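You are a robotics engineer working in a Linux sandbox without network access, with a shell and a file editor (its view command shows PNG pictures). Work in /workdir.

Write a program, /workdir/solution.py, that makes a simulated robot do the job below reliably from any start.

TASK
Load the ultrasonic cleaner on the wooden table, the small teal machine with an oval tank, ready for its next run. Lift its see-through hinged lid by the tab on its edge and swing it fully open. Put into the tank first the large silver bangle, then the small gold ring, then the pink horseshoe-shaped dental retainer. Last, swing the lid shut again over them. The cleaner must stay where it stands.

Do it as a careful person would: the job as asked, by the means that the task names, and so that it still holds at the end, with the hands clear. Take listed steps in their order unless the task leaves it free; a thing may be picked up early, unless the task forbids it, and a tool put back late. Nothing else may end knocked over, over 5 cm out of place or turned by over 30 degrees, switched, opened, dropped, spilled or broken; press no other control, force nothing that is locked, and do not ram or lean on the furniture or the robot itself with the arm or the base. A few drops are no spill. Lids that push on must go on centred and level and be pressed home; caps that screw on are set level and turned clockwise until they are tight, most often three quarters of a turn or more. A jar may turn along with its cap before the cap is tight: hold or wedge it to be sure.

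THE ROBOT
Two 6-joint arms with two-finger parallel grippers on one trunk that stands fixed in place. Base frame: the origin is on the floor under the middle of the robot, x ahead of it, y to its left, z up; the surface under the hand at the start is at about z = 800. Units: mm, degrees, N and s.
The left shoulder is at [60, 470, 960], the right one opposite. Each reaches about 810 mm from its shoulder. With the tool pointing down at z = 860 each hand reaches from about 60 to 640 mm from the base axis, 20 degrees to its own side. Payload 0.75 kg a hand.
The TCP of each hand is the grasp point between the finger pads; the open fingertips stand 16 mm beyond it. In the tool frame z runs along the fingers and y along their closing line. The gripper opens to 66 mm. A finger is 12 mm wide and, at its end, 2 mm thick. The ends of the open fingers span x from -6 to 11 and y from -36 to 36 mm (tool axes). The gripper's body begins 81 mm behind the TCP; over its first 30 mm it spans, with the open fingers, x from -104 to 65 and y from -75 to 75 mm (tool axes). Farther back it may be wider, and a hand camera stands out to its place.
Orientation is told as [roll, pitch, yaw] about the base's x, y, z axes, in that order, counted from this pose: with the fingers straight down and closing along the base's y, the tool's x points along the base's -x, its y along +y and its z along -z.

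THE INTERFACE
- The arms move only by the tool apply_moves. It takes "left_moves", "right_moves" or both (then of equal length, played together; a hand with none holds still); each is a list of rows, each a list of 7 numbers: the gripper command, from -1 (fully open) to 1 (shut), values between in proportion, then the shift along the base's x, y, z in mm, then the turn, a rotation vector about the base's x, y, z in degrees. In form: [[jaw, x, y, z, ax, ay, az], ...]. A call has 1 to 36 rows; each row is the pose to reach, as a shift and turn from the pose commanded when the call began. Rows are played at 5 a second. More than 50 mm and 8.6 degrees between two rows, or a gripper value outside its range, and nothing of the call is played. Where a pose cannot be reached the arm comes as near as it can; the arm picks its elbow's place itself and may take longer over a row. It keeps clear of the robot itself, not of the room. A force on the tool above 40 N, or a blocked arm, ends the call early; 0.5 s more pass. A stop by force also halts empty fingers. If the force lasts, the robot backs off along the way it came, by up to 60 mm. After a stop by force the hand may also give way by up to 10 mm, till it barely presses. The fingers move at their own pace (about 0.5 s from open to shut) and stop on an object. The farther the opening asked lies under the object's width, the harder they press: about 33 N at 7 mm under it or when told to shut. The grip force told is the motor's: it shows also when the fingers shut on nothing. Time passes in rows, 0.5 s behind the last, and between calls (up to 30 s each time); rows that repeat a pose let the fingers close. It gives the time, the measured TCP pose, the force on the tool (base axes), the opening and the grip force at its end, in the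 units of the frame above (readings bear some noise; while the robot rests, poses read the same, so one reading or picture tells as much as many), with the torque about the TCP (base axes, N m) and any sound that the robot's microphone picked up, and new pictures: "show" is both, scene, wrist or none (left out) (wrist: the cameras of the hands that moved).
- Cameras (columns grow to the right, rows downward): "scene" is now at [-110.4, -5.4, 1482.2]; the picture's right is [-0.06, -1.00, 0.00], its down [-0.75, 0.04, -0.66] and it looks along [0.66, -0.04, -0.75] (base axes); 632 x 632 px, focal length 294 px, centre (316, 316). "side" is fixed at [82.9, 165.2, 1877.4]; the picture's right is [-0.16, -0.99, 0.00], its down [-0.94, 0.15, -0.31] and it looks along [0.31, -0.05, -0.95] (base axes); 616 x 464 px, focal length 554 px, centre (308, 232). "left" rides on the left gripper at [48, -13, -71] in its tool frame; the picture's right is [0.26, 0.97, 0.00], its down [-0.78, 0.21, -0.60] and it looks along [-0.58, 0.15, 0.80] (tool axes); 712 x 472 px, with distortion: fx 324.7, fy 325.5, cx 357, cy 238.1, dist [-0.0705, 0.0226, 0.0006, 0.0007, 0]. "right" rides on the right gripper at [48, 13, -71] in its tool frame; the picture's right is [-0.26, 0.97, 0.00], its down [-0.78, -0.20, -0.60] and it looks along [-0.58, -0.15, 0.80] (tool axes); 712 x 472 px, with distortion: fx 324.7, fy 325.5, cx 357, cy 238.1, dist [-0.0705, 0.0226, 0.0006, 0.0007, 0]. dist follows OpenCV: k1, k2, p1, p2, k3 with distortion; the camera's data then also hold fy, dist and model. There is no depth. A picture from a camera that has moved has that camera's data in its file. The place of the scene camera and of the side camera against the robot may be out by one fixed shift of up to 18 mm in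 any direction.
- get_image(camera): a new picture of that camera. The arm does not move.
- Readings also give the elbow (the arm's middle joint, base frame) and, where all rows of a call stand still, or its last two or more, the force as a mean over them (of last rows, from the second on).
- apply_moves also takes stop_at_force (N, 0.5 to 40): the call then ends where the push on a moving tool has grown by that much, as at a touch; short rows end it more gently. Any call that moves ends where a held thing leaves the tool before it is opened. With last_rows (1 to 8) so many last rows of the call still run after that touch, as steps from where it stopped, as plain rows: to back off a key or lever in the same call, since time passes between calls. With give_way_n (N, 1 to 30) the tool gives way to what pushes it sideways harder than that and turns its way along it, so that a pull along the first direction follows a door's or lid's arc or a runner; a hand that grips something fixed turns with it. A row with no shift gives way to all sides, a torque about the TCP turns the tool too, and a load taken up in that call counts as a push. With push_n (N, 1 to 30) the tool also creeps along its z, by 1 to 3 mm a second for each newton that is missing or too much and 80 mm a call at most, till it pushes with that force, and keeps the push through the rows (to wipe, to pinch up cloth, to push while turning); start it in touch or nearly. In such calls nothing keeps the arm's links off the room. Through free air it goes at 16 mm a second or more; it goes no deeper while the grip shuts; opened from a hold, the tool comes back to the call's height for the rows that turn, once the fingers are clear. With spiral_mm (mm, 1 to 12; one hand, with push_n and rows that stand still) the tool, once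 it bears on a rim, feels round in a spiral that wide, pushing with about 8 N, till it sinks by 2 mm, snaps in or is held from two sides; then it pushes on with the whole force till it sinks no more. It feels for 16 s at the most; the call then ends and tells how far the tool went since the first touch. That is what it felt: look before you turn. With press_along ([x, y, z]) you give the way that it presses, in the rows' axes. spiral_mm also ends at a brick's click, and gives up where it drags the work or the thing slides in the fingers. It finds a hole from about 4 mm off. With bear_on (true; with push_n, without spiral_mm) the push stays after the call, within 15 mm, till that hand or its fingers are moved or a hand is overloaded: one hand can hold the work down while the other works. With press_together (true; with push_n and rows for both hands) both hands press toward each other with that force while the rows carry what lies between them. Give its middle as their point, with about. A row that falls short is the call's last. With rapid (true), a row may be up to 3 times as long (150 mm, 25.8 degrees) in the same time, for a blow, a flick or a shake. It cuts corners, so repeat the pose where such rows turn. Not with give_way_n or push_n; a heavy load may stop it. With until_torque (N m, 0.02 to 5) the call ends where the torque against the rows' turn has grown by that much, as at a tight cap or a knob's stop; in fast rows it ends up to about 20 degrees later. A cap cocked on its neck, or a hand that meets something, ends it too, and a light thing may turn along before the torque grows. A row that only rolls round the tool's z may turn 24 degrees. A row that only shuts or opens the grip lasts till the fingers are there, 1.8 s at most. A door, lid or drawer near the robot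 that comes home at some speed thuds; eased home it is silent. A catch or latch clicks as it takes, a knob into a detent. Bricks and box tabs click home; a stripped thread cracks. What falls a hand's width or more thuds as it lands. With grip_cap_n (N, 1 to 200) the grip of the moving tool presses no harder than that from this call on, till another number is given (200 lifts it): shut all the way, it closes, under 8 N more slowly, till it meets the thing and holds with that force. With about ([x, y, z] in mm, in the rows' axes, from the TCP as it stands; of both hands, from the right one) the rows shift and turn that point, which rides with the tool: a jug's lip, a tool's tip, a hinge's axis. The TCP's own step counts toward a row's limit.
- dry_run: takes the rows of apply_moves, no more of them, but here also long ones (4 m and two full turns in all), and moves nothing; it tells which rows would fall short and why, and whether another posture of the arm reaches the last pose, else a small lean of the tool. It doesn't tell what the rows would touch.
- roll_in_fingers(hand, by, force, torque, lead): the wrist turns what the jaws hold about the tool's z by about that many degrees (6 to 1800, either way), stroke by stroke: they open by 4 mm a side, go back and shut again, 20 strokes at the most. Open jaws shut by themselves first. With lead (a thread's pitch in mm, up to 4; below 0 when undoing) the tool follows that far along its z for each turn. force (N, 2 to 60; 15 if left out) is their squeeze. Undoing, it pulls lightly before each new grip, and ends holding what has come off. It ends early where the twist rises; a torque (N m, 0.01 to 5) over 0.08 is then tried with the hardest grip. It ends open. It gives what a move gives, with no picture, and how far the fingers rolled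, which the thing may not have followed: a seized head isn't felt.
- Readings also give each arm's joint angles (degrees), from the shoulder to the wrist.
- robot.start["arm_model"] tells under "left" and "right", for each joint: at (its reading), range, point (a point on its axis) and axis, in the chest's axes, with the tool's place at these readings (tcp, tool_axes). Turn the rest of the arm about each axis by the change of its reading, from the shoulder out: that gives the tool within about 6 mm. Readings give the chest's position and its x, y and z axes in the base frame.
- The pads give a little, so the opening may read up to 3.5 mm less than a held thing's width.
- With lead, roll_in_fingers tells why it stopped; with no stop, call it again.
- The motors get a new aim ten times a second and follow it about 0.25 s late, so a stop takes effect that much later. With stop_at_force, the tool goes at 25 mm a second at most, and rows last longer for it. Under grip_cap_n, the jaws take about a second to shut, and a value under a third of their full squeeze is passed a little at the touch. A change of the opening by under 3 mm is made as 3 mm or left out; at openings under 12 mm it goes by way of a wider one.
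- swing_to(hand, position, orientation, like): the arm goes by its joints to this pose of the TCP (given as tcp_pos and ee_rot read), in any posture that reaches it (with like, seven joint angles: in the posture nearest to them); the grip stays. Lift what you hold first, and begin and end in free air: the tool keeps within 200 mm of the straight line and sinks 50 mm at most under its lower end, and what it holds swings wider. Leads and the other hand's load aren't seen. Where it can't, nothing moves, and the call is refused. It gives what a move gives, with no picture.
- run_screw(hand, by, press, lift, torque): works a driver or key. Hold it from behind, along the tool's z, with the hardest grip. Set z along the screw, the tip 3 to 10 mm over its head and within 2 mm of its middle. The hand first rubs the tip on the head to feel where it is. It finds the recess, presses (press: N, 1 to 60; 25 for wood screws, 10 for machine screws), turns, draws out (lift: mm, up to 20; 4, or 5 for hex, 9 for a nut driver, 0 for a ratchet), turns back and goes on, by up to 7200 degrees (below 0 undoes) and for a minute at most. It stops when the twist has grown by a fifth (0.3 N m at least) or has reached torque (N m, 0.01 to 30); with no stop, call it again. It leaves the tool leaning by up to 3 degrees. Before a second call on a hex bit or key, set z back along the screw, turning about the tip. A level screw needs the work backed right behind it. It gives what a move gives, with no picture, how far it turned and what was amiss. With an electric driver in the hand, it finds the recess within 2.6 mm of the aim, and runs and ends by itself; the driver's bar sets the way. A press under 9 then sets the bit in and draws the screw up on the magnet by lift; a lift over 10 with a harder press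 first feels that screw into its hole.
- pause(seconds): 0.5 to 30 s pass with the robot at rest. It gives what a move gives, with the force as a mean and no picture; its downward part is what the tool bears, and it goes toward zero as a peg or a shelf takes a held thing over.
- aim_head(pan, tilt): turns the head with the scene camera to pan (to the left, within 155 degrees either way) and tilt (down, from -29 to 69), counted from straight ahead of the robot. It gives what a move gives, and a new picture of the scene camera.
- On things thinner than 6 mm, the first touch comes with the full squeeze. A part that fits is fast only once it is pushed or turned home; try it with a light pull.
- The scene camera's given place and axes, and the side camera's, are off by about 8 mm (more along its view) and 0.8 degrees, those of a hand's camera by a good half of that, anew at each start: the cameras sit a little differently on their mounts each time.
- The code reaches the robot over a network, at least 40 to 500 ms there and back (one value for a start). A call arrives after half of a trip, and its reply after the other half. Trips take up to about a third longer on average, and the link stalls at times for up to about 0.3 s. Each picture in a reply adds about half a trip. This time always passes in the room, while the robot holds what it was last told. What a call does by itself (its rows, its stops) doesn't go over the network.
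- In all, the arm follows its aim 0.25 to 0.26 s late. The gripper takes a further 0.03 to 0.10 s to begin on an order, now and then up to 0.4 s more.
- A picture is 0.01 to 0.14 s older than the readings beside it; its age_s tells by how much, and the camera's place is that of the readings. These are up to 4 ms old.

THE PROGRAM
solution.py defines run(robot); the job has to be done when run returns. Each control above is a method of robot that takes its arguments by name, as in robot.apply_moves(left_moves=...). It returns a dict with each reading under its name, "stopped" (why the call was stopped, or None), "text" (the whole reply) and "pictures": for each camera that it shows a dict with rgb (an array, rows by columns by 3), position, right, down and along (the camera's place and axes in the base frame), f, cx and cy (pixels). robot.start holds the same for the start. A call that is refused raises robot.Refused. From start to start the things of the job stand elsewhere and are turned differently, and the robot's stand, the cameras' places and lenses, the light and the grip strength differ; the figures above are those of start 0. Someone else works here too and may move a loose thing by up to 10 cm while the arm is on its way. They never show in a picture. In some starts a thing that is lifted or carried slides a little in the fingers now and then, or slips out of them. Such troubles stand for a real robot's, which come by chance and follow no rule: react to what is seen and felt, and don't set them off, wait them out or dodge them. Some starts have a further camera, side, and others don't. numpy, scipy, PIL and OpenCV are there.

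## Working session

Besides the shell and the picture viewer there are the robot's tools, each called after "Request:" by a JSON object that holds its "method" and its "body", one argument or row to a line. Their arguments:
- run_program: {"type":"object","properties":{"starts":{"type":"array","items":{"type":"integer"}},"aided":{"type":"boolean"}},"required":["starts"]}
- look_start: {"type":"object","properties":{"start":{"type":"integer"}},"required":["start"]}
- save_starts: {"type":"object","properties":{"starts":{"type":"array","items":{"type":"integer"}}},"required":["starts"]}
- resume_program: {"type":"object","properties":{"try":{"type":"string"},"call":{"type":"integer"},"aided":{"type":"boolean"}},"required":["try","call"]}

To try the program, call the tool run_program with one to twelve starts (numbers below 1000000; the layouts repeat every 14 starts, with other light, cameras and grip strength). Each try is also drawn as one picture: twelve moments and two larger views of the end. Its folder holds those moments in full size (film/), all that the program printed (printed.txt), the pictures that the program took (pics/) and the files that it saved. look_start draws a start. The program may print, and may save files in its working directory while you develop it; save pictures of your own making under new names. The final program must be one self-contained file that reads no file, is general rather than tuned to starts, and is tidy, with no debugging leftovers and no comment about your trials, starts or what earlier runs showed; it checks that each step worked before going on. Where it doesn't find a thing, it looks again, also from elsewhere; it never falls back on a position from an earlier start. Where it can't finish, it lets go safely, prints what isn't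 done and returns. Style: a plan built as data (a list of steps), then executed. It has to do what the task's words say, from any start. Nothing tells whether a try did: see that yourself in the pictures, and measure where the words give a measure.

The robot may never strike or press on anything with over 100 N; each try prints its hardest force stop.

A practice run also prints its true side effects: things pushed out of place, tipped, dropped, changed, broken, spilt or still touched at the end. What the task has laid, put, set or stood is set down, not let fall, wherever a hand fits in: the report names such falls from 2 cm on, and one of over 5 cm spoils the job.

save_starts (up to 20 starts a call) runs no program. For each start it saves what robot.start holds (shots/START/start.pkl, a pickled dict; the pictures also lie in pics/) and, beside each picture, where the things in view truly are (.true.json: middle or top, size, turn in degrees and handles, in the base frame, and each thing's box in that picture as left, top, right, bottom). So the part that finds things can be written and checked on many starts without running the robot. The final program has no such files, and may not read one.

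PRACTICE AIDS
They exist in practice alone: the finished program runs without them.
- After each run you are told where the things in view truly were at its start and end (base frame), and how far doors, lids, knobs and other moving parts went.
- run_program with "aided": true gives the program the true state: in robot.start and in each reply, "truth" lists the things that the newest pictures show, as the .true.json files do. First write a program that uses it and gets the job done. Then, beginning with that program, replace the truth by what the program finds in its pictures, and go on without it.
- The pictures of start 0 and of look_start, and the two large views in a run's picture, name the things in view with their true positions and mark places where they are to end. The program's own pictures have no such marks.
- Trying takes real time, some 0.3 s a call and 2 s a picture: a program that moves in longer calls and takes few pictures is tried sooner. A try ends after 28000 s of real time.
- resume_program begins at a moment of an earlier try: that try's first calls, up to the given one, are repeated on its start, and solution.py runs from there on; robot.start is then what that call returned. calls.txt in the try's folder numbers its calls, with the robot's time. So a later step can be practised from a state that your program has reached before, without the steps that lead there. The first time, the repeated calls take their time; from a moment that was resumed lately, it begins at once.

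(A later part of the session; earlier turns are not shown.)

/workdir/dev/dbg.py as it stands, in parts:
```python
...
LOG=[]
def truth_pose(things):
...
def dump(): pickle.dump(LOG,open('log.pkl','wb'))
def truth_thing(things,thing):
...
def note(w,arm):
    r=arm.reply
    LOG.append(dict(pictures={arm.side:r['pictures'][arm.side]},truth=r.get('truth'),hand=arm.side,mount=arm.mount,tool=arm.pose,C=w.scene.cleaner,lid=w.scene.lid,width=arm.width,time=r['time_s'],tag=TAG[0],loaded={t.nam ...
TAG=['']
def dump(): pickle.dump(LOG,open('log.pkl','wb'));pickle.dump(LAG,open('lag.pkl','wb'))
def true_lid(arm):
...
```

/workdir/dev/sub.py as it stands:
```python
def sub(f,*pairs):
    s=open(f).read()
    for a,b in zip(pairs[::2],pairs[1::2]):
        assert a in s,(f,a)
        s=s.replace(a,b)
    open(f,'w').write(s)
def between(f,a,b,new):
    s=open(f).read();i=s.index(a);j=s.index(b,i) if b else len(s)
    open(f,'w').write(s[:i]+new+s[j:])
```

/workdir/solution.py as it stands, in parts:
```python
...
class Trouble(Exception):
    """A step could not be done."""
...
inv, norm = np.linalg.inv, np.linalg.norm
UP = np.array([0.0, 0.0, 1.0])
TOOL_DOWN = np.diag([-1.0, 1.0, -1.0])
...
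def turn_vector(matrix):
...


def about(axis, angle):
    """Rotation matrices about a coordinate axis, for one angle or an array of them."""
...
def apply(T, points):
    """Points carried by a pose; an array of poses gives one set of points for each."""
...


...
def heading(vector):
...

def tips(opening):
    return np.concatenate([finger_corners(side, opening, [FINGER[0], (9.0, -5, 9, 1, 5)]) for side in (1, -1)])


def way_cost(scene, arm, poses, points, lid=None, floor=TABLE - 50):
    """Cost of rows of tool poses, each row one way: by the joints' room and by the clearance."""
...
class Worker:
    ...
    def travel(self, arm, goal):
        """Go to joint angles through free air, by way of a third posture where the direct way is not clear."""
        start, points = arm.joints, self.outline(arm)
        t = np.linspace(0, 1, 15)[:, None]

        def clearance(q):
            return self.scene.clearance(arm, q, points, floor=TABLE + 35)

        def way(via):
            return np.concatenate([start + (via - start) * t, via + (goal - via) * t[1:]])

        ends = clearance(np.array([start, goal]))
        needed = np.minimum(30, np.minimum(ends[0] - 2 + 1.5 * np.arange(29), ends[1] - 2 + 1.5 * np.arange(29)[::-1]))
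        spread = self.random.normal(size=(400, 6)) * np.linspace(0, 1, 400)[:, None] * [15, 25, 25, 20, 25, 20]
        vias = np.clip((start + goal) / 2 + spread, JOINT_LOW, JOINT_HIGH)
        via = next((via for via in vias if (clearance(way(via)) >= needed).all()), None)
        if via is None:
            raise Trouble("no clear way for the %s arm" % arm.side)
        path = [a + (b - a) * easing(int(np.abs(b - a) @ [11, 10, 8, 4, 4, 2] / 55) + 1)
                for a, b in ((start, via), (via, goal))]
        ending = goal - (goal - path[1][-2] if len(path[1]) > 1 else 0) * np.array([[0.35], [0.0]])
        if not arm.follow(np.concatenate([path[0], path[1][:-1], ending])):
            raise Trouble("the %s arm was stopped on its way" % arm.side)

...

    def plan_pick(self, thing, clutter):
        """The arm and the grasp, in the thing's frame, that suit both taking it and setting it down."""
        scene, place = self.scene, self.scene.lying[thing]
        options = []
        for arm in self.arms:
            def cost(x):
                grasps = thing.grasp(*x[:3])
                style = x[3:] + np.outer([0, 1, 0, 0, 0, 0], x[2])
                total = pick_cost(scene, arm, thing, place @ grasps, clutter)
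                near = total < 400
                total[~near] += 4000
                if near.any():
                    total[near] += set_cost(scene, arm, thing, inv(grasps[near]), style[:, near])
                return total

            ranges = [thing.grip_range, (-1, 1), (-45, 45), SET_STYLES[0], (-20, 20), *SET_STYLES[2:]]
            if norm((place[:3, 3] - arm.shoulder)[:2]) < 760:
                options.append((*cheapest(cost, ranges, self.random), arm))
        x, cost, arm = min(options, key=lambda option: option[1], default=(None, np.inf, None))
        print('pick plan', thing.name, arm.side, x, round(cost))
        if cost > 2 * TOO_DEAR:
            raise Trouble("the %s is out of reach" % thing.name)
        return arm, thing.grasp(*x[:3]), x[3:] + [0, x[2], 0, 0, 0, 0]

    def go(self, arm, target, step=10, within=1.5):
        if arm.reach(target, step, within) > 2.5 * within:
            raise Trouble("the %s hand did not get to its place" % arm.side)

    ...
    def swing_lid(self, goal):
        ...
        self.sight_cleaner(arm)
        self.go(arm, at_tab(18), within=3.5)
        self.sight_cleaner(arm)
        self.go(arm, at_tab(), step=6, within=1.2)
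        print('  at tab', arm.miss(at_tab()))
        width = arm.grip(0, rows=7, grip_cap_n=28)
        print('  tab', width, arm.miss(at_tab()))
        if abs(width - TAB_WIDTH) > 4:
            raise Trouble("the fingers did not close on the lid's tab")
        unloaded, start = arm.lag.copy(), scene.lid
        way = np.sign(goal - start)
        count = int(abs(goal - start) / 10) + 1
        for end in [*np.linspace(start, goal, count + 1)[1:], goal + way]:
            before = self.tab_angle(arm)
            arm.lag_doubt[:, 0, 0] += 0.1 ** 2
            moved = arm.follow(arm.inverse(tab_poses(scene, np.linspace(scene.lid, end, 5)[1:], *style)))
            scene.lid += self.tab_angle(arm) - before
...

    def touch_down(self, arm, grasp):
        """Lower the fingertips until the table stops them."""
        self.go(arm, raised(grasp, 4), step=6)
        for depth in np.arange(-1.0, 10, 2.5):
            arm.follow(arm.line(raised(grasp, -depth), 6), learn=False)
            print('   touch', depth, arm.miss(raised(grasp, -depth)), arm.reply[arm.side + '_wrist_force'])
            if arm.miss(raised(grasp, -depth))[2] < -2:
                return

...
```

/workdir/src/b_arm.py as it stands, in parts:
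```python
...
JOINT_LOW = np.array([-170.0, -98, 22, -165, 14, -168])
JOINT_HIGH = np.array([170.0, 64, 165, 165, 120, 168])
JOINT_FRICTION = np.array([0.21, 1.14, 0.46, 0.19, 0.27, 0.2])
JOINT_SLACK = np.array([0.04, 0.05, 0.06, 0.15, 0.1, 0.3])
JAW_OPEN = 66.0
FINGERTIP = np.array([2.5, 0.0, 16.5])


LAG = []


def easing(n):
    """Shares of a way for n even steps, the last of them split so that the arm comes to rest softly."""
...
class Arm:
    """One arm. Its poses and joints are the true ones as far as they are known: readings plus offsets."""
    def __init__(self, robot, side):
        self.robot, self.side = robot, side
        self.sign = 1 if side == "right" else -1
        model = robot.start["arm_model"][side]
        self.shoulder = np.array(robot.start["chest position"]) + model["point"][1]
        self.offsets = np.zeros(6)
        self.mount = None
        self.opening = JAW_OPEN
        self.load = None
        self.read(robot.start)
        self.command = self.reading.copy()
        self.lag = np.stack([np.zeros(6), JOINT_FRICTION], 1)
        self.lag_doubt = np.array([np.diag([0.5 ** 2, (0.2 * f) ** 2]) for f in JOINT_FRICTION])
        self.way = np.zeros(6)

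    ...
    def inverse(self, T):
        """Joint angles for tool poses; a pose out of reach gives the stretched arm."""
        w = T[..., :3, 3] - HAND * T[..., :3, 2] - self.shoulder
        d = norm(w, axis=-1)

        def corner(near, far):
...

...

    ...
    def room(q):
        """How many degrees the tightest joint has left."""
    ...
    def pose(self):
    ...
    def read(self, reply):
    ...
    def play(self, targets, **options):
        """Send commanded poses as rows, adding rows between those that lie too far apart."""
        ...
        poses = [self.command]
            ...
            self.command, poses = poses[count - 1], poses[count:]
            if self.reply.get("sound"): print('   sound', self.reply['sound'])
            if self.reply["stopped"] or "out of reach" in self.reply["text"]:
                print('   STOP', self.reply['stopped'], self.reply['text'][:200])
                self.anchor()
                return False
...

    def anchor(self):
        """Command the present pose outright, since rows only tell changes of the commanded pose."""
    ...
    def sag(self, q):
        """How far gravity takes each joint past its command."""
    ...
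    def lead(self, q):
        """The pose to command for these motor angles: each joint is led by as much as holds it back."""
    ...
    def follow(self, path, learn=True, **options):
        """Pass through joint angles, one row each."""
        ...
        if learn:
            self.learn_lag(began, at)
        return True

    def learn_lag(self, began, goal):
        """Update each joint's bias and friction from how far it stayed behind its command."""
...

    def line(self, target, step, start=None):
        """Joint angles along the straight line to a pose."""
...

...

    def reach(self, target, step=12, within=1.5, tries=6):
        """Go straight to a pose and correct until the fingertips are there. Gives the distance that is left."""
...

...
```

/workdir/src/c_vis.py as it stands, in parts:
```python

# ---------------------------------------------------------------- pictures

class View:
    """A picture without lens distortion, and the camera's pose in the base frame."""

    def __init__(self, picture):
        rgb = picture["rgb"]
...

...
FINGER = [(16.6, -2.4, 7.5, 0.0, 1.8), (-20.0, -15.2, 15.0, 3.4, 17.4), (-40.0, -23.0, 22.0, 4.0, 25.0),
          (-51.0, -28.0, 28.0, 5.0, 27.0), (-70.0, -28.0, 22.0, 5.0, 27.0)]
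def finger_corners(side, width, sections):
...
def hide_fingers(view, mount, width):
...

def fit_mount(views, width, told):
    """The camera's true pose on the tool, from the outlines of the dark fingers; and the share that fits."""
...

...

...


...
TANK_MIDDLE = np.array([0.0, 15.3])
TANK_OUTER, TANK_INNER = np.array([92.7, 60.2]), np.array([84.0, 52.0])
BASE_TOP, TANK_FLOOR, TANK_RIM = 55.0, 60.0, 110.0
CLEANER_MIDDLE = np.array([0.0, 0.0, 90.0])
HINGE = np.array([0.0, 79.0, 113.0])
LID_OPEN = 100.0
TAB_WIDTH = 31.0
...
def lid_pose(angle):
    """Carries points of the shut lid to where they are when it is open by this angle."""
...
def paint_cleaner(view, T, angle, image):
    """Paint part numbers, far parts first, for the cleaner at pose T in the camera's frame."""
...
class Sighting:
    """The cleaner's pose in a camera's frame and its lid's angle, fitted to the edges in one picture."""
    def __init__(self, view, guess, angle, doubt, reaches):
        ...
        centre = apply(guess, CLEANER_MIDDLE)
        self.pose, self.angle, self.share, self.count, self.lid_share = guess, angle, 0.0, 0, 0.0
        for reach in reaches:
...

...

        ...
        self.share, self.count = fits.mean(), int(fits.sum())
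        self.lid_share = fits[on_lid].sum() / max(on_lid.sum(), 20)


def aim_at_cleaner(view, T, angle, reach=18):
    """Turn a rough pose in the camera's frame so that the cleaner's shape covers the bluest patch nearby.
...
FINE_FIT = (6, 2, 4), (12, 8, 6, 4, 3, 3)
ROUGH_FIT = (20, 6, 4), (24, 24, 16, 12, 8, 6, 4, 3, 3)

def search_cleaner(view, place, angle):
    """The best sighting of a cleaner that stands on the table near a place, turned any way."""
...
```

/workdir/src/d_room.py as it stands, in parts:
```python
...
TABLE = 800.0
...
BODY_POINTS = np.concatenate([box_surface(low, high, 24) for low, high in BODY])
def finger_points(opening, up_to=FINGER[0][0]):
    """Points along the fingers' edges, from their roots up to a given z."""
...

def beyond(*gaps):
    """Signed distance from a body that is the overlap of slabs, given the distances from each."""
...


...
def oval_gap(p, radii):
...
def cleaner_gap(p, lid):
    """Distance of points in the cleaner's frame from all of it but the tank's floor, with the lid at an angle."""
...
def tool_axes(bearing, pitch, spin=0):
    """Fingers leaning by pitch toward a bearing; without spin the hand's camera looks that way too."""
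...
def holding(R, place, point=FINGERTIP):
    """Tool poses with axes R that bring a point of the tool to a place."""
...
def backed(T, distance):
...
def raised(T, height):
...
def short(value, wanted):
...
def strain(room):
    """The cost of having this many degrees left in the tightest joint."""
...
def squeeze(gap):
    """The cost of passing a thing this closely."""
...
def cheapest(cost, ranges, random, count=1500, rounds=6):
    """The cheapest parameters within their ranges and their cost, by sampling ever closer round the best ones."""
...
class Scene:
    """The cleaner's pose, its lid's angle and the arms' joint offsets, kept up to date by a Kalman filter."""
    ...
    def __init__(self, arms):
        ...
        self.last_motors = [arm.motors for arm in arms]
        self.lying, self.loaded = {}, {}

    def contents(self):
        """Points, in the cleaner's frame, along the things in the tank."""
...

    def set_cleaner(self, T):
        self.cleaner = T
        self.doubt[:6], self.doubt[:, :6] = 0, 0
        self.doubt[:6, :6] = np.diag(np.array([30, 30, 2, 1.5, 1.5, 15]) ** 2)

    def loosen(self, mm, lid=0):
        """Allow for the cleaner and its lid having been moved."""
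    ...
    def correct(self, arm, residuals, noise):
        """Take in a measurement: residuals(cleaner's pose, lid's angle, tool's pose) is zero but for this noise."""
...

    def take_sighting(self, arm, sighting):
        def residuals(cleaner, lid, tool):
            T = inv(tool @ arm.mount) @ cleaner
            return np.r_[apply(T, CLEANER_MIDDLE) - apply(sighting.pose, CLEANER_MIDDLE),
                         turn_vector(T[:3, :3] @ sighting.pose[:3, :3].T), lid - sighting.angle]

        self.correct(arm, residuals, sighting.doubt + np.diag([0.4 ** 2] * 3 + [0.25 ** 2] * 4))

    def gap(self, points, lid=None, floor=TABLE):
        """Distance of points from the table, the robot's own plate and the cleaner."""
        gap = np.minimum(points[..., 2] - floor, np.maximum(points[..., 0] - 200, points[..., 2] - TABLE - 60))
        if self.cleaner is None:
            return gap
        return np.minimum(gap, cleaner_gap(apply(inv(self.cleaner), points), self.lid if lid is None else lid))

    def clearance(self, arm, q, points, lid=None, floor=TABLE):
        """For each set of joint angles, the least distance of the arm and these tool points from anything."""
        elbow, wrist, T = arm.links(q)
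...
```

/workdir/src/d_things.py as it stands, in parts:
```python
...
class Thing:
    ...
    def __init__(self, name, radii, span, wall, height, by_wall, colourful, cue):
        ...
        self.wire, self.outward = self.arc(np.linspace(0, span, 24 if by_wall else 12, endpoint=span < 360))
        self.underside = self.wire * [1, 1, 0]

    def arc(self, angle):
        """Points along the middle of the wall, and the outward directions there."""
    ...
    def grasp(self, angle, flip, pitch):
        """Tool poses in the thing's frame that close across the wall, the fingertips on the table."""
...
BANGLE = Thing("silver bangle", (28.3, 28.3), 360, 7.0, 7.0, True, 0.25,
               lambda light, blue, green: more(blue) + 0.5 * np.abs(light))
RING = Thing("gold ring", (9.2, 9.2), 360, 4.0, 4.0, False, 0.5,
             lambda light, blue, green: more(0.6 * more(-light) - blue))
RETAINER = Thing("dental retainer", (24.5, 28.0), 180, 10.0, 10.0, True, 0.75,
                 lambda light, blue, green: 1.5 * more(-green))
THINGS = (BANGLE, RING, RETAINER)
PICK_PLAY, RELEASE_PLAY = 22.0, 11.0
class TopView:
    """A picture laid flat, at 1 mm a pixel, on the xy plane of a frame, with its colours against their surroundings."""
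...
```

```bash
cd /workdir; cp -r src src_old; cat > /tmp/ed.py <<'EOF'
exec(open('dev/sub.py').read())
f='src/b_arm.py'
sub(f,'''FINGERTIP = np.array([2.5, 0.0, 16.5])


LAG = []

''','''FINGERTIP = np.array([2.5, 0.0, 16.5])

''',
'JOINT_SLACK = np.array([0.04, 0.05, 0.06, 0.15, 0.1, 0.3])\n','JOINT_SLACK = np.array([0.04, 0.05, 0.06, 0.15, 0.1, 0.3])\nJOINT_JITTER = np.array([0.08, 0.2, 0.35, 0.15, 0.35, 0.2])\n',
'''        self.mount = None
        self.opening = JAW_OPEN
        self.load = None
''','''        self.mount, self.mount_share, self.measured = None, 0.0, False
        self.opening, self.load, self.held = JAW_OPEN, None, None
        self.shunned = []
''',
'''            if self.reply.get("sound"): print('   sound', self.reply['sound'])
''','',
'''                print('   STOP', self.reply['stopped'], self.reply['text'][:200])
''','',
'self.learn_lag(began, at)','self.learn_lag(np.abs(self.motors - began).sum())')
between(f,'    def learn_lag(','    def line(','''    def learn_lag(self, travel):
        """Update each joint's bias and friction from how far it stayed behind its command."""
        behind = self.motors - self.inverse(self.command) - self.sag(self.motors)
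        self.lag_doubt[:, 0, 0] += (0.03 + 0.002 * travel) ** 2
        for j in np.flatnonzero(np.abs(self.way) == 1):
            h = np.array([1.0, -self.way[j]])
            gain = self.lag_doubt[j] @ h / (h @ self.lag_doubt[j] @ h + JOINT_JITTER[j] ** 2)
            self.lag[j] += gain * (behind[j] - h @ self.lag[j])
            self.lag_doubt[j] -= np.outer(gain, h @ self.lag_doubt[j])
        self.lag[:, 1] = np.clip(self.lag[:, 1], 0.6 * JOINT_FRICTION, 1.7 * JOINT_FRICTION)

''')
between(f,'    def reach(',None,'''    def reach(self, target, step, within, tries=6):
        """Go straight to a pose and correct until the fingertips are there. Gives the distance that is left."""
        for _ in range(tries):
            if not self.follow(self.line(target, step)):
                return np.inf
            left = norm(self.miss(target))
            if left < within:
                break
        return left

    def ease(self):
        """Stop pushing: command the joints to where they stand."""
        self.way[:] = 0
        self.play([self.lead(self.motors)] * 2)

    def open(self, opening):
        if opening != self.opening:
            self.opening, self.load, self.held = opening, None, None
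            self.play([self.command] * 4)

    def grip(self, force):
        self.opening = 0.0
        self.play([self.command] * 7, grip_cap_n=force)
        return self.width
''')

f='src/c_vis.py'
between(f,'def search_cleaner',None,'''def best_sighting(sightings):
    return max(sightings, key=lambda seen: seen.share * seen.count)


def search_cleaner(view, place, angle):
    """The best sighting of a cleaner that stands on the table near a place, turned any way."""
    eye, guesses = view.pose[:3, 3], []
    for yaw in range(0, 360, 15):
        T = pose(about(2, yaw), place)
        for reach in (40, 8):
            aimed, match = aim_at_cleaner(view, inv(view.pose) @ T, angle, reach)
            ray = apply(view.pose @ aimed, CLEANER_MIDDLE) - eye
            T[:2, 3] = eye[:2] + ray[:2] * (place[2] + CLEANER_MIDDLE[2] - eye[2]) / min(ray[2], -1)
        guesses.append((match, T))
    guesses.sort(key=lambda guess: -guess[0])
    return best_sighting(Sighting(view, inv(view.pose) @ T, angle, *ROUGH_FIT) for _, T in guesses[:8])


def sight_near(view, T, angle):
    """The best sighting of a cleaner that is believed at pose T."""
    guess = inv(view.pose) @ T
    seen = Sighting(view, guess, angle, *FINE_FIT)
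    if seen.share > 0.62:
        return seen
    return best_sighting([seen, Sighting(view, aim_at_cleaner(view, guess, angle)[0], angle, *ROUGH_FIT)])


def sight_anyhow(view, T, angle):
    """The same from a picture of the whole cleaner, even if it or its lid has been moved."""
    seen = sight_near(view, T, angle)
    if not seen.clear:
        guess = seen.pose if seen.share > 0.45 else inv(view.pose) @ T
        seen = best_sighting([seen, *[Sighting(view, guess, other, *FINE_FIT) for other in range(0, 101, 10)]])
    if not seen.clear:
        seen = best_sighting([seen, search_cleaner(view, T[:3, 3], angle)])
    return seen


def hide_cleaner(view, T, angle):
    labels = np.zeros(view.light.shape, np.uint8)
    paint_cleaner(view, inv(view.pose) @ T, angle, labels)
    view.hidden = np.maximum(view.hidden, cv2.dilate(labels, np.ones((5, 5), np.uint8)) > 0)
''')
sub(f,'''        self.lid_share = fits[on_lid].sum() / max(on_lid.sum(), 20)
''','''        self.clear = self.share > 0.68 and fits[on_lid].sum() > 0.55 * max(on_lid.sum(), 20)
''','self.pose, self.angle, self.share, self.count, self.lid_share = guess, angle, 0.0, 0, 0.0','self.pose, self.angle, self.share, self.count, self.clear = guess, angle, 0.0, 0, False')

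f='src/d_room.py'
sub(f,'''        self.lying, self.loaded = {}, {}
''','''        self.lying, self.loaded = {}, {}
        self.dark_spots = np.zeros((0, 3))
''','''    def set_cleaner(self, T):
        self.cleaner = T
''','''    def clutter(self, thing):
        """Points of all else that lies on the table."""
        others = [apply(T, other.wire) for other, T in self.lying.items() if other is not thing]
        return np.concatenate(others + [self.dark_spots])

    def set_cleaner(self, place, yaw):
        self.cleaner = pose(about(2, yaw), [place[0], place[1], TABLE])
''')
between(f,'    def take_sighting','    def gap(','''    def take_sighting(self, arm, sighting):
        def residuals(cleaner, lid, tool):
            T = inv(tool @ arm.mount) @ cleaner
            return np.r_[apply(T, CLEANER_MIDDLE) - apply(sighting.pose, CLEANER_MIDDLE),
                         turn_vector(T[:3, :3] @ sighting.pose[:3, :3].T), lid - sighting.angle]

        surprise = residuals(self.cleaner, self.lid, arm.pose)
        moved = norm(surprise[:3]) + 2 * norm(surprise[3:6])
        self.loosen(moved * (moved > (20 if arm.measured else 60)), surprise[6] * (abs(surprise[6]) > 5))
        self.correct(arm, residuals, sighting.doubt + np.diag([0.4 ** 2] * 3 + [0.25 ** 2] * 4))

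    def take_touch(self, arm):
        """Take in that the arm's fingertips rest on the table."""
        corners = tips(arm.width)
        self.correct(arm, lambda _, __, tool: apply(tool, corners)[:, 2].min(keepdims=True) - TABLE, np.eye(1) * 0.7)

''')
sub(f,'''def beyond(*gaps):''','''def tips(opening):
    return np.concatenate([finger_corners(side, opening, [FINGER[0], (9.0, -5, 9, 1, 5)]) for side in (1, -1)])


def beyond(*gaps):''')

f='src/d_things.py'
sub(f,'''        self.underside = self.wire * [1, 1, 0]
''','''        self.underside = self.wire * [1, 1, 0]
        self.middle = self.wire.mean(0)
''')
open(f,'a').write('''
    def dark_spots(self):
        """Places far darker than the wood."""
        light, valid = self.colours[::3, ::3, 0], self.valid[::3, ::3]
        return self.points[::3, ::3][valid & (light < np.median(light[valid]) - 0.75)]


def table_view(view, thing, centre, reach):
    def on_table(p):
        return (p[..., 0] > 240) & (np.abs(p[..., 1]) < 400)

    return TopView(view, pose(p=[centre[0], centre[1], TABLE + thing.height / 2]), reach, on_table)


def tank_view(view, thing, cleaner):
    eye = apply(inv(cleaner), view.pose[:3, 3])

    def through_mouth(p):
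        p = apply(inv(cleaner), p)
        at_rim = p + (eye - p) * (TANK_RIM - p[..., 2:]) / (eye[2] - p[..., 2:])
        return (oval_gap(p, TANK_INNER) < 2) & (oval_gap(at_rim, TANK_INNER) < -2)

    return TopView(view, cleaner @ pose(p=[*TANK_MIDDLE, TANK_FLOOR + thing.height / 2]), 95, through_mouth)


def cleaner_places(view):
    """Places on the table with a blue patch of the cleaner's size, the likeliest first."""
    top = TopView(view, pose(p=[500, 0, TABLE + 70]), 447)
    blue = cv2.resize(top.colours[..., 1].astype(np.float32), None, fx=0.2, fy=0.2, interpolation=cv2.INTER_AREA)
    points = top.points[2::5, 2::5]
    off = np.abs(points[..., :2] - [500, 0])
    blue = np.clip(blue - np.median(blue[(off < [180, 120]).all(-1)]) - 0.1, 0, 0.3)
    radius = 5 * np.hypot(*np.mgrid[-32:33, -32:33])
    patch, around = [mask / mask.sum() for mask in (radius < 95, (radius > 125) & (radius < 160))]
    score = np.where((off < [260, 320]).all(-1), cv2.filter2D(blue, -1, patch - around), -1)
    for _ in range(3):
        peak = cv2.minMaxLoc(score)[3]
        cv2.circle(score, peak, 30, -1, -1)
        yield np.r_[points[peak[1], peak[0], :2], TABLE]
''')
EOF
python3 /tmp/ed.py
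cat > src/e_plan.py <<'EOF'


# ---------------------------------------------------------------- choosing poses

TAB_PINCH = np.array([0.0, -53.5, 114.5])
PAD_POINT = np.array([2.5, 0.0, 11.5])
TAB_STYLES = [(-85, 75), (-1.2, 0.8), (-1, 1), (-8, 8)]
SET_STYLES = [(-200, 200), (-45, 45), (-30, 30), (-65, 65), (-38, 38), (0, 10)]
LOOK_STYLES = [(-70, 70), (-20, 55), (-150, 150)]
TOO_DEAR = 500


def plan_distance(points, others):
    """For each point, how far the nearest of the others is when seen from above."""
    if not len(others):
        return np.full(points.shape[:-1], 1e3)
    return cKDTree(others[:, :2]).query(points[..., :2])[0]


def sameness(q, others, radius):
    """The cost of joint angles being like others that have been tried."""
    return sum((0.8 * short(norm(q - other, axis=-1), radius) for other in others), np.zeros(q.shape[:-1]))


def way_cost(scene, arm, poses, points, lid=None):
    """Cost of rows of tool poses, each row one way: by the joints' room and by the clearance."""
    q = arm.inverse(poses)
    cost = strain(arm.room(q).min(1)) + 3 * short(40, np.abs(np.diff(q, axis=1)).max((1, 2)))
    cost += sameness(q, arm.shunned, 45).max(1)
    near = cost < 300
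    cost[~near] += 2000
    if near.any():
        cost[near] += squeeze(scene.clearance(arm, q[near], points, lid, TABLE - 50).min(1))
    return cost


class Stroke:
    """Ways to pinch the tab by its sides and carry it from one angle of the lid to another, the pads as a pivot."""

    def __init__(self, arm, start, end, style):
        """style: the tool's pitch at the start, its change for each degree of the lid, its flip and its roll."""
        self.arm, self.start, self.end = arm, start, end
        self.first, self.rate, self.flip, self.roll = [np.asarray(a)[..., None] for a in style]
        self.lean = np.minimum(self.pitch(start) + start, self.pitch(end) + end)
        self.pinch = TAB_PINCH - np.clip(-0.1 * self.lean, 0, 5)[..., None] * [0, 1, 0]

    def pitch(self, angles):
        return self.first + self.rate * (angles - self.start)

    def poses(self, angles, back=0):
        """Tool poses in the cleaner's frame; back takes them along the fingers and outward from the lid."""
        angles = np.atleast_1d(angles)
        R = about(0, self.pitch(angles)) @ about(1, self.roll) @ about(2, np.where(self.flip > 0, 90, -90)) @ TOOL_DOWN
        outward = back * np.clip((30 - self.pitch(angles) - angles) / 100, 0, 0.6)
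        place = lid_pose(angles) @ pose(p=self.pinch - outward[..., None] * [0, 1, 0])
        return holding(R, place[..., :3, 3], PAD_POINT + back * UP)

    def cost(self, scene):
        angles = np.linspace(self.start, self.end, 6)
        poses = scene.cleaner @ np.concatenate([self.poses(self.start, 45), self.poses(angles),
                                                self.poses(self.end, 45)], 1)
        points = np.concatenate([BODY_POINTS, finger_points(JAW_OPEN, -20)])
        cost = way_cost(scene, self.arm, poses, points, np.r_[self.start, angles, self.end])
        elbow = self.arm.inverse(poses[:, 1:-1])[..., 2].min(1)
        cost += 1.5 * short(elbow, 55) + 6 * short(elbow, 42) + 0.3 * short(30, self.pitch(angles).max(1))
        pivot = np.abs((self.rate + 1) * (self.end - self.start))
        return cost + (0.3 * pivot + 3 * np.abs(self.roll) + 0.7 * short(self.lean, -5) + 9 * short(self.lean, -50))[:, 0]


def plan_stroke(scene, goal, random):
    """The next stroke toward an angle of the lid: the whole way, or part of it where a fresh grip is easier."""
    def best(start, end):
        options = [(*cheapest(lambda style: Stroke(arm, start, end, style).cost(scene), TAB_STYLES, random, 300), arm)
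                   for arm in scene.arms]
        style, cost, arm = min(options, key=lambda option: option[1])
        return Stroke(arm, start, end, style), cost

    stroke, cost = best(scene.lid, goal)
    for middle in (35, 60):
        if cost > 70 and abs(middle - scene.lid) > 15 and (middle - scene.lid) * (goal - middle) > 0:
            (part, first_cost), (_, second_cost) = best(scene.lid, middle), best(middle, goal)
            if first_cost + second_cost + 40 < cost:
                stroke, cost = part, first_cost + second_cost + 40
    if cost > TOO_DEAR:
        raise Trouble("the lid's tab is out of reach")
    return stroke


def pick_cost(scene, arm, thing, grasps):
    """Cost of tool poses that take a thing from where it lies."""
    opening, clutter = thing.grip_width + PICK_PLAY, scene.clutter(thing)
    poses = np.stack([backed(grasps, 70), grasps, raised(grasps, 45)], 1)
    cost = way_cost(scene, arm, poses, np.concatenate([BODY_POINTS, finger_points(opening)]))
    cost += 1.5 * short(apply(grasps, BODY_POINTS)[..., 2].min(1), TABLE + 55)
    cost += 4 * short(plan_distance(apply(grasps, tips(opening)), clutter).min(1), 14)
    flare = np.concatenate([finger_corners(side, opening, FINGER[1:2]) for side in (1, -1)])
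    cost += 2 * short(plan_distance(apply(grasps, flare), scene.dark_spots).min(1), 14)
    tilt = np.degrees(np.arccos(np.clip(-grasps[:, 2, 2], -1, 1)))
    return cost + (0.4 if thing.by_wall else 0.8) * tilt


def set_poses(scene, arm, thing, held, bearing, pitch, roll, x, y, height):
    """Tool poses in the cleaner's frame that set a held thing down in the tank, on whatever lies there."""
    outward = heading(-apply(inv(scene.cleaner), arm.shoulder))
    R = about(2, outward + bearing) @ about(1, -pitch) @ about(0, roll) @ TOOL_DOWN
    middle = apply(held, thing.middle)
    T = pose(R, np.stack([x, y + TANK_MIDDLE[1], 0 * x], -1) - (R @ middle[..., None])[..., 0])
    low = np.concatenate([apply(T @ held, thing.underside), apply(T, tips(thing.grip_width + RELEASE_PLAY))], -2)
    distance = plan_distance(low, scene.contents()) - thing.wall / 2
    support = TANK_FLOOR + 9 * np.clip((5 - distance) / 2, 0, 1)
    return raised(T, (support - low[..., 2]).max(-1) + height), distance.min(-1)


def set_cost(scene, arm, thing, held, style):
    """Cost of ways to set a held thing down, low and leaving room for what comes after it."""
    T, distance = set_poses(scene, arm, thing, held, *style)
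    poses = scene.cleaner @ backed(T[:, None], np.array([0, 30, 60, 100.0]))
    cost = way_cost(scene, arm, poses, np.concatenate([BODY_POINTS, finger_points(thing.grip_width + RELEASE_PLAY)]))
    load = apply(backed(T[:, None], np.array([0, 30, 60.0])) @ held.reshape(-1, 1, 4, 4), thing.underside)
    cost += squeeze(cleaner_gap(load, scene.lid).min((1, 2)) - thing.wall / 2)
    cost += 3 * (load[:, 0, :, 2].mean(1) - TANK_FLOOR) + 2 * short(distance, 12)
    if thing is not THINGS[-1]:
        ends = np.array([[-44.0, TANK_MIDDLE[1], 0], [44.0, TANK_MIDDLE[1], 0]])
        free = norm((load[:, 0, :, None] - ends)[..., :2], axis=-1).min(1)
        cost += 0.8 * short(np.minimum(free, plan_distance(ends, scene.contents())).max(1), 46)
    return cost + 0.2 * np.hypot(style[1], style[2])


def plan_pick(scene, thing, random):
    """The arm and the grasp, in the thing's frame, that suit both taking it and setting it down; and how to set it."""
    place, options = scene.lying[thing], []
    ranges = [thing.grip_range, (-1, 1), (-45, 45), SET_STYLES[0], (-20, 20), *SET_STYLES[2:]]

    def set_style(x):
        return x[3:] + np.multiply.outer([0, 1, 0, 0, 0, 0], x[2])

    for arm in scene.arms:
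        def cost(x):
            grasps = thing.grasp(*x[:3])
            total = pick_cost(scene, arm, thing, place @ grasps)
            near = total < 400
            total[~near] += 4000
            if near.any():
                total[near] += set_cost(scene, arm, thing, inv(grasps[near]), set_style(x[:, near]))
            return total

        if norm((place[:3, 3] - arm.shoulder)[:2]) < 760:
            options.append((*cheapest(cost, ranges, random), arm))
    x, least, arm = min(options, key=lambda option: option[1], default=(None, np.inf, None))
    if least > TOO_DEAR:
        raise Trouble("the %s is out of reach" % thing.name)
    return arm, thing.grasp(*x[:3]), set_style(x)


def plan_set(scene, arm, style, random):
    """The best way to set down what an arm holds, given one that was foreseen."""
    def cost(x):
        return set_cost(scene, arm, arm.load, arm.held, x)

    options = [(style, cost(style[:, None])[0]), cheapest(cost, SET_STYLES, random)]
    style, least = min(options, key=lambda option: option[1])
    if least > TOO_DEAR:
        raise Trouble("the tank is out of reach")
    return set_poses(scene, arm, arm.load, arm.held, *style)[0]


def outline(arm):
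    """Points on the hand and on what it holds, in the tool frame."""
    load = [apply(arm.held, arm.load.underside)] if arm.load else []
    return np.concatenate([BODY_POINTS, finger_points(arm.width), *load])


def plan_look(scene, arm, target, distance, tried, random):
    """Joint angles at which the hand's camera looks down on a place, from another side than those tried."""
    sight = np.array([-0.3, -0.08 * arm.sign, 0.95])
    outward, points = heading(target - arm.shoulder), outline(arm)

    def joints(x):
        R = tool_axes(outward + x[0], x[1], x[2])
        return arm.inverse(holding(R, target, [48, 13 * arm.sign, -71] + distance * sight)), R @ sight

    def cost(x):
        q, ray = joints(x)
        slant = np.degrees(np.arccos(-ray[:, 2]))
        total = strain(arm.room(q)) + squeeze(scene.clearance(arm, q, points, floor=TABLE + 35) - 15)
        line = target - ray[:, None] * np.linspace(50, distance, 12)[:, None]
        total += 1.5 * short(scene.gap(line, floor=0).min(1), 45) + sameness(q, tried, 80)
        return total + 0.5 * np.abs(slant - 25) + 2 * short(50, slant) + 0.1 * np.abs(q[:, 3:] - [0, 70, 0]).sum(1)

    q = joints(cheapest(cost, LOOK_STYLES, random, 200, 3)[0])[0]
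    if arm.room(q) < -1:
        raise Trouble("the %s hand cannot look there" % arm.side)
    return q


def plan_travel(scene, arm, goal, random):
    """Rows of joint angles through free air, by way of a third posture where the direct way is not clear."""
    start, points = arm.joints, outline(arm)
    t = np.linspace(0, 1, 15)[:, None]

    def clearance(q):
        return scene.clearance(arm, q, points, floor=TABLE + 35)

    def way(via):
        return np.concatenate([start + (via - start) * t, via + (goal - via) * t[1:]])

    ends, growth = clearance(np.array([start, goal])) - 2, 1.5 * np.arange(29)
    needed = np.minimum(30, np.minimum(ends[0] + growth, ends[1] + growth[::-1]))
    spread = random.normal(size=(600, 6)) * np.linspace(0, 1, 600)[:, None] * [15, 25, 25, 20, 25, 20]
    vias = np.clip((start + goal) / 2 + spread, JOINT_LOW, JOINT_HIGH)
    via = next((via for via in vias if (clearance(way(via)) >= needed).all()), None)
    if via is None:
        raise Trouble("there is no clear way for the %s arm" % arm.side)
    return np.concatenate([a + (b - a) * easing(int(np.abs(b - a) @ [11, 10, 8, 4, 4, 2] / 55) + 1)
                           for a, b in ((start, via), (via, goal))])
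EOF
cat > src/f_hand.py <<'EOF'


# ---------------------------------------------------------------- the work

PARKED = np.array([0.0, -20, 90, 0, 105, 0])
SEARCH_PLACES = [np.array([x, y, TABLE]) for x in (380, 580) for y in (-200, 200, 0)]
FOUND = 0.45


class Worker:
    def __init__(self, robot):
        self.robot = robot
        self.arms = [Arm(robot, side) for side in ("left", "right")]
        self.scene = Scene(self.arms)
        self.random = np.random.default_rng(0)
        self.hints = {}
        self.source = self.set_style = None

    # Moving

    def travel(self, arm, goal):
        if not arm.follow(plan_travel(self.scene, arm, goal, self.random)):
            raise Trouble("the %s arm was stopped on its way" % arm.side)

    def go(self, arm, target, step, within):
        if arm.reach(target, step, within) > 2.7 * within:
            raise Trouble("the %s hand did not get to its place" % arm.side)

    def withdraw(self, arm):
        """Take a hand that is close to something straight out into free air."""
        start, points = arm.pose, outline(arm)

        def merit(way):
            return np.minimum(self.scene.clearance(arm, way, points), 25).mean() - 3 * short(arm.room(way).min(), 0)

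        if self.scene.clearance(arm, arm.joints, points) < 20:
            ends = backed(start, 80), raised(start, 80), raised(backed(start, 40), 40)
            arm.follow(max((arm.line(T, 8) for T in ends), key=merit))

    def park(self, arm):
        if np.abs(arm.joints - PARKED).max() > 8:
            self.travel(arm, PARKED)

    def use(self, arm):
        """Park the other arm; and before an arm's first use, measure its joints' offsets against the cleaner."""
        self.park(self.arms[1 - self.arms.index(arm)])
        if not arm.measured:
            self.inspect(arm, looks=2)
            arm.measured = True

    def nearest_arm(self, place):
        return min(self.arms, key=lambda arm: norm(place - arm.shoulder))

    # Looking

    def survey(self):
        """A picture of the table from the head, with both arms out of the way."""
        for arm in self.arms:
            self.park(arm)
        return View(self.robot.aim_head(pan=0, tilt=48)["pictures"]["scene"])

    def picture(self, arm):
        arm.play([arm.command], show="wrist")
        view = View(arm.reply["pictures"][arm.side])
        if arm.mount_share < 0.9 and arm.width > JAW_OPEN - 3:
            mount, share = fit_mount([view], arm.width, inv(arm.reading) @ view.pose)
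            if share >= arm.mount_share:
                arm.mount, arm.mount_share = mount, share
        view.pose = arm.pose @ arm.mount
        hide_fingers(view, arm.mount, arm.width)
        return view

    def look(self, arm, target, distance, tried):
        """A picture of a place from a side that is not among those tried."""
        tried.append(plan_look(self.scene, arm, target, distance, tried, self.random))
        self.travel(arm, tried[-1])
        return self.picture(arm)

    def sight_cleaner(self, arm, view):
        """Correct the scene by a picture of the cleaner from close by. Tells whether it was where it was expected."""
        seen = sight_near(view, self.scene.cleaner, self.scene.lid)
        good = seen.share > 0.55 and seen.count > 40
        if good:
            self.scene.take_sighting(arm, seen)
            view.pose = arm.pose @ arm.mount
        return good

    def take_aim(self, arm):
        if not self.sight_cleaner(arm, self.picture(arm)):
            self.withdraw(arm)
            self.inspect(arm)
            raise Trouble("the cleaner did not look as expected")

    def inspect(self, arm, looks=1):
        """Look the cleaner over from a distance until it and its lid have been seen clearly so many times."""
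        scene, tried = self.scene, []
        for _ in range(looks + 3):
            view = self.look(arm, apply(scene.cleaner, CLEANER_MIDDLE + 0.3 * scene.lid * UP), 250 + 0.3 * scene.lid, tried)
            seen = sight_anyhow(view, scene.cleaner, scene.lid)
            if seen.clear:
                scene.take_sighting(arm, seen)
                looks -= 1
            if not looks:
                return
        raise Trouble("the cleaner and its lid were not seen clearly")

    def guess_place(self, view, thing):
        """Where a picture from the head suggests that a thing lies."""
        hide_cleaner(view, self.scene.cleaner, self.scene.lid)
        return apply(table_view(view, thing, (520, 0), 340).find(thing, self.random)[0], thing.middle)

    def spot(self, view, thing, centre, reach):
        """Look for a thing on the table round a place, and note where it lies. Tells whether it was seen."""
        scene = self.scene
        hide_cleaner(view, scene.cleaner, scene.lid)
        top = table_view(view, thing, centre, reach)
        T, score = top.find(thing, self.random)
        if score < FOUND:
            return False
        if thing.span == 360:
            T[:3, :3] = np.eye(3)
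        scene.lying[thing], self.hints[thing] = T, apply(T, thing.middle)
        if reach > 150:
            dark = top.dark_spots()
            scene.dark_spots = dark[plan_distance(dark, apply(T, thing.wire)) > thing.wall + 4]
        return True

    def spot_in_tank(self, arm, view, thing, least):
        scene = self.scene
        self.sight_cleaner(arm, view)
        T, score = tank_view(view, thing, scene.cleaner).find(thing, self.random)
        if score >= least:
            scene.loaded[thing] = inv(scene.cleaner) @ T
        return score >= least

    def look_in_tank(self, arm, thing, least, looks):
        target, tried = apply(self.scene.cleaner, np.r_[TANK_MIDDLE, TANK_FLOOR]), []
        return any(self.spot_in_tank(arm, self.look(arm, target, 240, tried), thing, least) for _ in range(looks))

    def look_on_table(self, thing, place, looks=1):
        arm, tried = self.nearest_arm(place), []
        self.use(arm)
        return any(self.spot(self.look(arm, place, 280, tried), thing, place, 200) for _ in range(looks))

    def find(self, thing):
        """Look where the thing was last seen, where the head sees it, in the tank, and then all over the table."""
        self.scene.lying.pop(thing, None)
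        if self.look_on_table(thing, self.hints[thing]):
            return
        if self.look_on_table(thing, self.guess_place(self.survey(), thing)):
            return
        arm = self.nearest_arm(self.scene.cleaner[:3, 3])
        self.use(arm)
        if self.look_in_tank(arm, thing, FOUND, 2):
            return
        if not any(self.look_on_table(thing, place, 2) for place in SEARCH_PLACES):
            raise Trouble("the %s was not found" % thing.name)

    # The steps of the job

    def find_cleaner(self):
        scene = self.scene
        for arm in self.arms:
            arm.anchor()
            arm.open(JAW_OPEN)
        overview = self.survey()
        for place in cleaner_places(overview):
            arm, tried = self.nearest_arm(place), []
            self.park(self.arms[1 - self.arms.index(arm)])
            scene.set_cleaner(place, 0)
            for _ in range(2):
                view = self.look(arm, place + CLEANER_MIDDLE, 290, tried)
                seen = search_cleaner(view, place, scene.lid)
                if seen.share > 0.65 and seen.count > 100:
                    T = view.pose @ seen.pose
                    scene.set_cleaner(T[:3, 3], heading(T[:3, 0]))
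                    scene.take_sighting(arm, seen)
                    self.use(arm)
                    self.hints = {thing: self.guess_place(overview, thing) for thing in THINGS}
                    return
        raise Trouble("the cleaner was not found")

    def swing_lid(self, goal, tolerance):
        """Carry the lid by its tab to an angle, stroke by stroke, until it is seen there."""
        for _ in range(4):
            if abs(self.scene.lid - goal) < tolerance:
                return
            stroke = plan_stroke(self.scene, goal, self.random)
            self.approach_tab(stroke)
            try:
                self.carry_tab(stroke)
            finally:
                self.leave_tab(stroke)
                self.inspect(stroke.arm)
        raise Trouble("the lid stands at %.0f degrees" % self.scene.lid)

    def approach_tab(self, stroke):
        scene, arm = self.scene, stroke.arm

        def at_tab(back):
            return scene.cleaner @ stroke.poses(scene.lid, back)[0]

        self.use(arm)
        arm.open(JAW_OPEN)
        self.travel(arm, arm.inverse(at_tab(45)))
        self.take_aim(arm)
        self.go(arm, at_tab(18), 10, 3.5)
        self.take_aim(arm)
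        self.go(arm, at_tab(0), 6, 1.7)

    def carry_tab(self, stroke):
        """Pinch the tab and follow its arc in short steps, each from where the pads have got to."""
        scene, arm = self.scene, stroke.arm

        def pads():
            return apply(inv(scene.cleaner) @ arm.pose, PAD_POINT)

        def elevation(point):
            return np.degrees(np.arctan2(point[2] - HINGE[2], HINGE[1] - point[1]))

        if abs(arm.grip(22) - TAB_WIDTH) > 4:
            raise Trouble("the fingers did not close on the lid's tab")
        stroke.pinch = apply(inv(lid_pose(scene.lid)), pads())
        end = {0: -1.5, LID_OPEN: LID_OPEN + 0.5}.get(stroke.end, stroke.end)
        stops = np.linspace(scene.lid, stroke.end, int(abs(stroke.end - scene.lid) / 10) + 2)
        unloaded = arm.lag.copy()
        try:
            for stop in [*stops[1:], end]:
                arm.lag_doubt[:, 0, 0] += 0.15 ** 2
                moved = arm.follow(arm.inverse(scene.cleaner @ stroke.poses(np.linspace(scene.lid, stop, 5)[1:])))
                scene.lid = float(np.clip(elevation(pads()) - elevation(stroke.pinch), 0, LID_OPEN))
                if not moved or abs(arm.width - TAB_WIDTH) > 4:
                    arm.shunned.append(arm.joints)
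                    return
        finally:
            arm.lag = unloaded

    def leave_tab(self, stroke):
        scene, arm = self.scene, stroke.arm
        arm.ease()
        arm.open(JAW_OPEN)
        scene.loosen(2, lid=3)
        here, away = [scene.cleaner @ stroke.poses(scene.lid, back)[0] for back in (0, 45)]
        arm.follow(arm.line(pose(p=(away - here)[:3, 3]) @ arm.pose, 8))

    def load(self, thing):
        """Put a thing into the tank, and see that it lies there."""
        arm = next((arm for arm in self.arms if arm.load), None)
        if arm is None and thing not in self.scene.loaded:
            self.find(thing)
            if thing in self.scene.lying:
                arm = self.pick(thing)
        if arm:
            self.set_down(arm)
            self.check_tank(arm, thing)

    def pick(self, thing):
        scene = self.scene
        arm, grasp, self.set_style = plan_pick(scene, thing, self.random)
        planned = scene.lying[thing]

        def look_again(reach):
            if not self.spot(self.picture(arm), thing, self.hints[thing], reach):
                raise Trouble("the %s is no longer where it was" % thing.name)
            if np.abs(apply(scene.lying[thing], thing.wire) - apply(planned, thing.wire)).max() > 20:
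                raise Trouble("the %s has been moved" % thing.name)
            return scene.lying[thing] @ grasp

        self.use(arm)
        arm.open(thing.grip_width + PICK_PLAY)
        self.travel(arm, arm.inverse(backed(planned @ grasp, 70)))
        self.go(arm, backed(look_again(130), 25), 10, 3.5)
        target = look_again(60)
        for _ in range(4):
            self.touch_down(arm, target)
            target = look_again(60)
            miss = np.abs(arm.miss(target) @ arm.pose[:3, :3])
            if (miss < [6 if thing.by_wall else 2.5, 6, 3]).all():
                break
            arm.follow(arm.line(raised(arm.pose, 9), 6))
        else:
            raise Trouble("the fingers did not get round the %s" % thing.name)
        if abs(arm.grip(18) - thing.grip_width) > 4:
            raise Trouble("the fingers did not close on the %s" % thing.name)
        arm.load, arm.held, self.source = thing, inv(grasp), target
        del scene.lying[thing]
        arm.follow(arm.line(raised(arm.pose, 45), 8))
        self.check_load(arm)
        return arm

    def touch_down(self, arm, grasp):
        """Lower the fingertips until the table stops them."""
        self.go(arm, raised(grasp, 7), 6, 1.7)
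        for depth in np.arange(0, 13, 2.5):
            target = raised(grasp, -depth)
            if not arm.follow(arm.line(target, 6), learn=False) or arm.miss(target)[2] < -3.5:
                if abs(arm.miss(grasp)[2]) < 5:
                    self.scene.take_touch(arm)
                return
        raise Trouble("the table was not felt")

    def check_load(self, arm):
        """Note a thing that has left the fingers, with where to look for it."""
        thing = arm.load
        if thing and arm.width < 0.45 * thing.grip_width:
            self.hints[thing] = np.r_[apply(arm.pose @ arm.held, thing.middle)[:2], TABLE]
            arm.load = None
            raise Trouble("the %s slipped out of the fingers" % thing.name)

    def set_down(self, arm):
        scene, thing, held = self.scene, arm.load, arm.held
        T = plan_set(scene, arm, self.set_style, self.random)
        self.travel(arm, arm.inverse(backed(scene.cleaner @ T, 100)))
        self.take_aim(arm)
        self.go(arm, backed(scene.cleaner @ T, 60), 10, 3.5)
        self.take_aim(arm)
        arm.reach(raised(scene.cleaner @ T, 1), 7, 2.5, 2)
        self.check_load(arm)
        if norm(arm.miss(scene.cleaner @ T)) > 12:
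            raise Trouble("the %s did not get down into the tank" % thing.name)
        arm.open(thing.grip_width + RELEASE_PLAY)
        scene.loaded[thing] = T @ held
        arm.follow(arm.line(backed(scene.cleaner @ T, 100), 8))

    def check_tank(self, arm, thing):
        """See a thing that was let go in the tank lie there; others may hide it, so failing that, nowhere else."""
        if self.spot_in_tank(arm, self.picture(arm), thing, 0.38):
            return
        arm.open(JAW_OPEN)
        if self.look_in_tank(arm, thing, 0.38, 3):
            return
        if self.look_on_table(thing, self.guess_place(self.survey(), thing)):
            del self.scene.loaded[thing]
            raise Trouble("the %s is not in the tank" % thing.name)

    def clear_hands(self):
        for arm in self.arms:
            self.withdraw(arm)
            self.park(arm)
            arm.open(JAW_OPEN)

    # After trouble

    def recover(self):
        """Get the hands into free air, remembering the postures in which it went wrong."""
        for arm in self.arms:
            try:
                self.check_load(arm)
            except Trouble as trouble:
                print(trouble)
            if np.abs(arm.joints - PARKED).max() > 8:
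                arm.shunned.append(arm.joints)
            if not arm.load and arm.opening == 0:
                arm.open(min(arm.width + 12, JAW_OPEN))
            self.withdraw(arm)
            if not arm.load:
                arm.open(JAW_OPEN)

    def put_back(self):
        """Set a thing that is still held down where it was taken."""
        for arm in self.arms:
            if arm.load:
                self.travel(arm, arm.inverse(raised(self.source, 45)))
                arm.reach(self.source, 6, 2.5, 2)
                arm.open(arm.load.grip_width + RELEASE_PLAY)
EOF
cat > src/g_run.py <<'EOF'


# ---------------------------------------------------------------- the plan

# Each step: what it achieves, its method, the method's arguments, and how often it may be tried.
PLAN = [
    ("find the cleaner", Worker.find_cleaner, (), 3),
    ("swing the lid fully open", Worker.swing_lid, (LID_OPEN, 4.0), 4),
    ("put the silver bangle into the tank", Worker.load, (BANGLE,), 8),
    ("put the gold ring into the tank", Worker.load, (RING,), 8),
    ("put the dental retainer into the tank", Worker.load, (RETAINER,), 8),
    ("swing the lid shut", Worker.swing_lid, (0.0, 1.5), 4),
    ("take the hands clear", Worker.clear_hands, (), 3),
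]


def attempt(worker, method, arguments=()):
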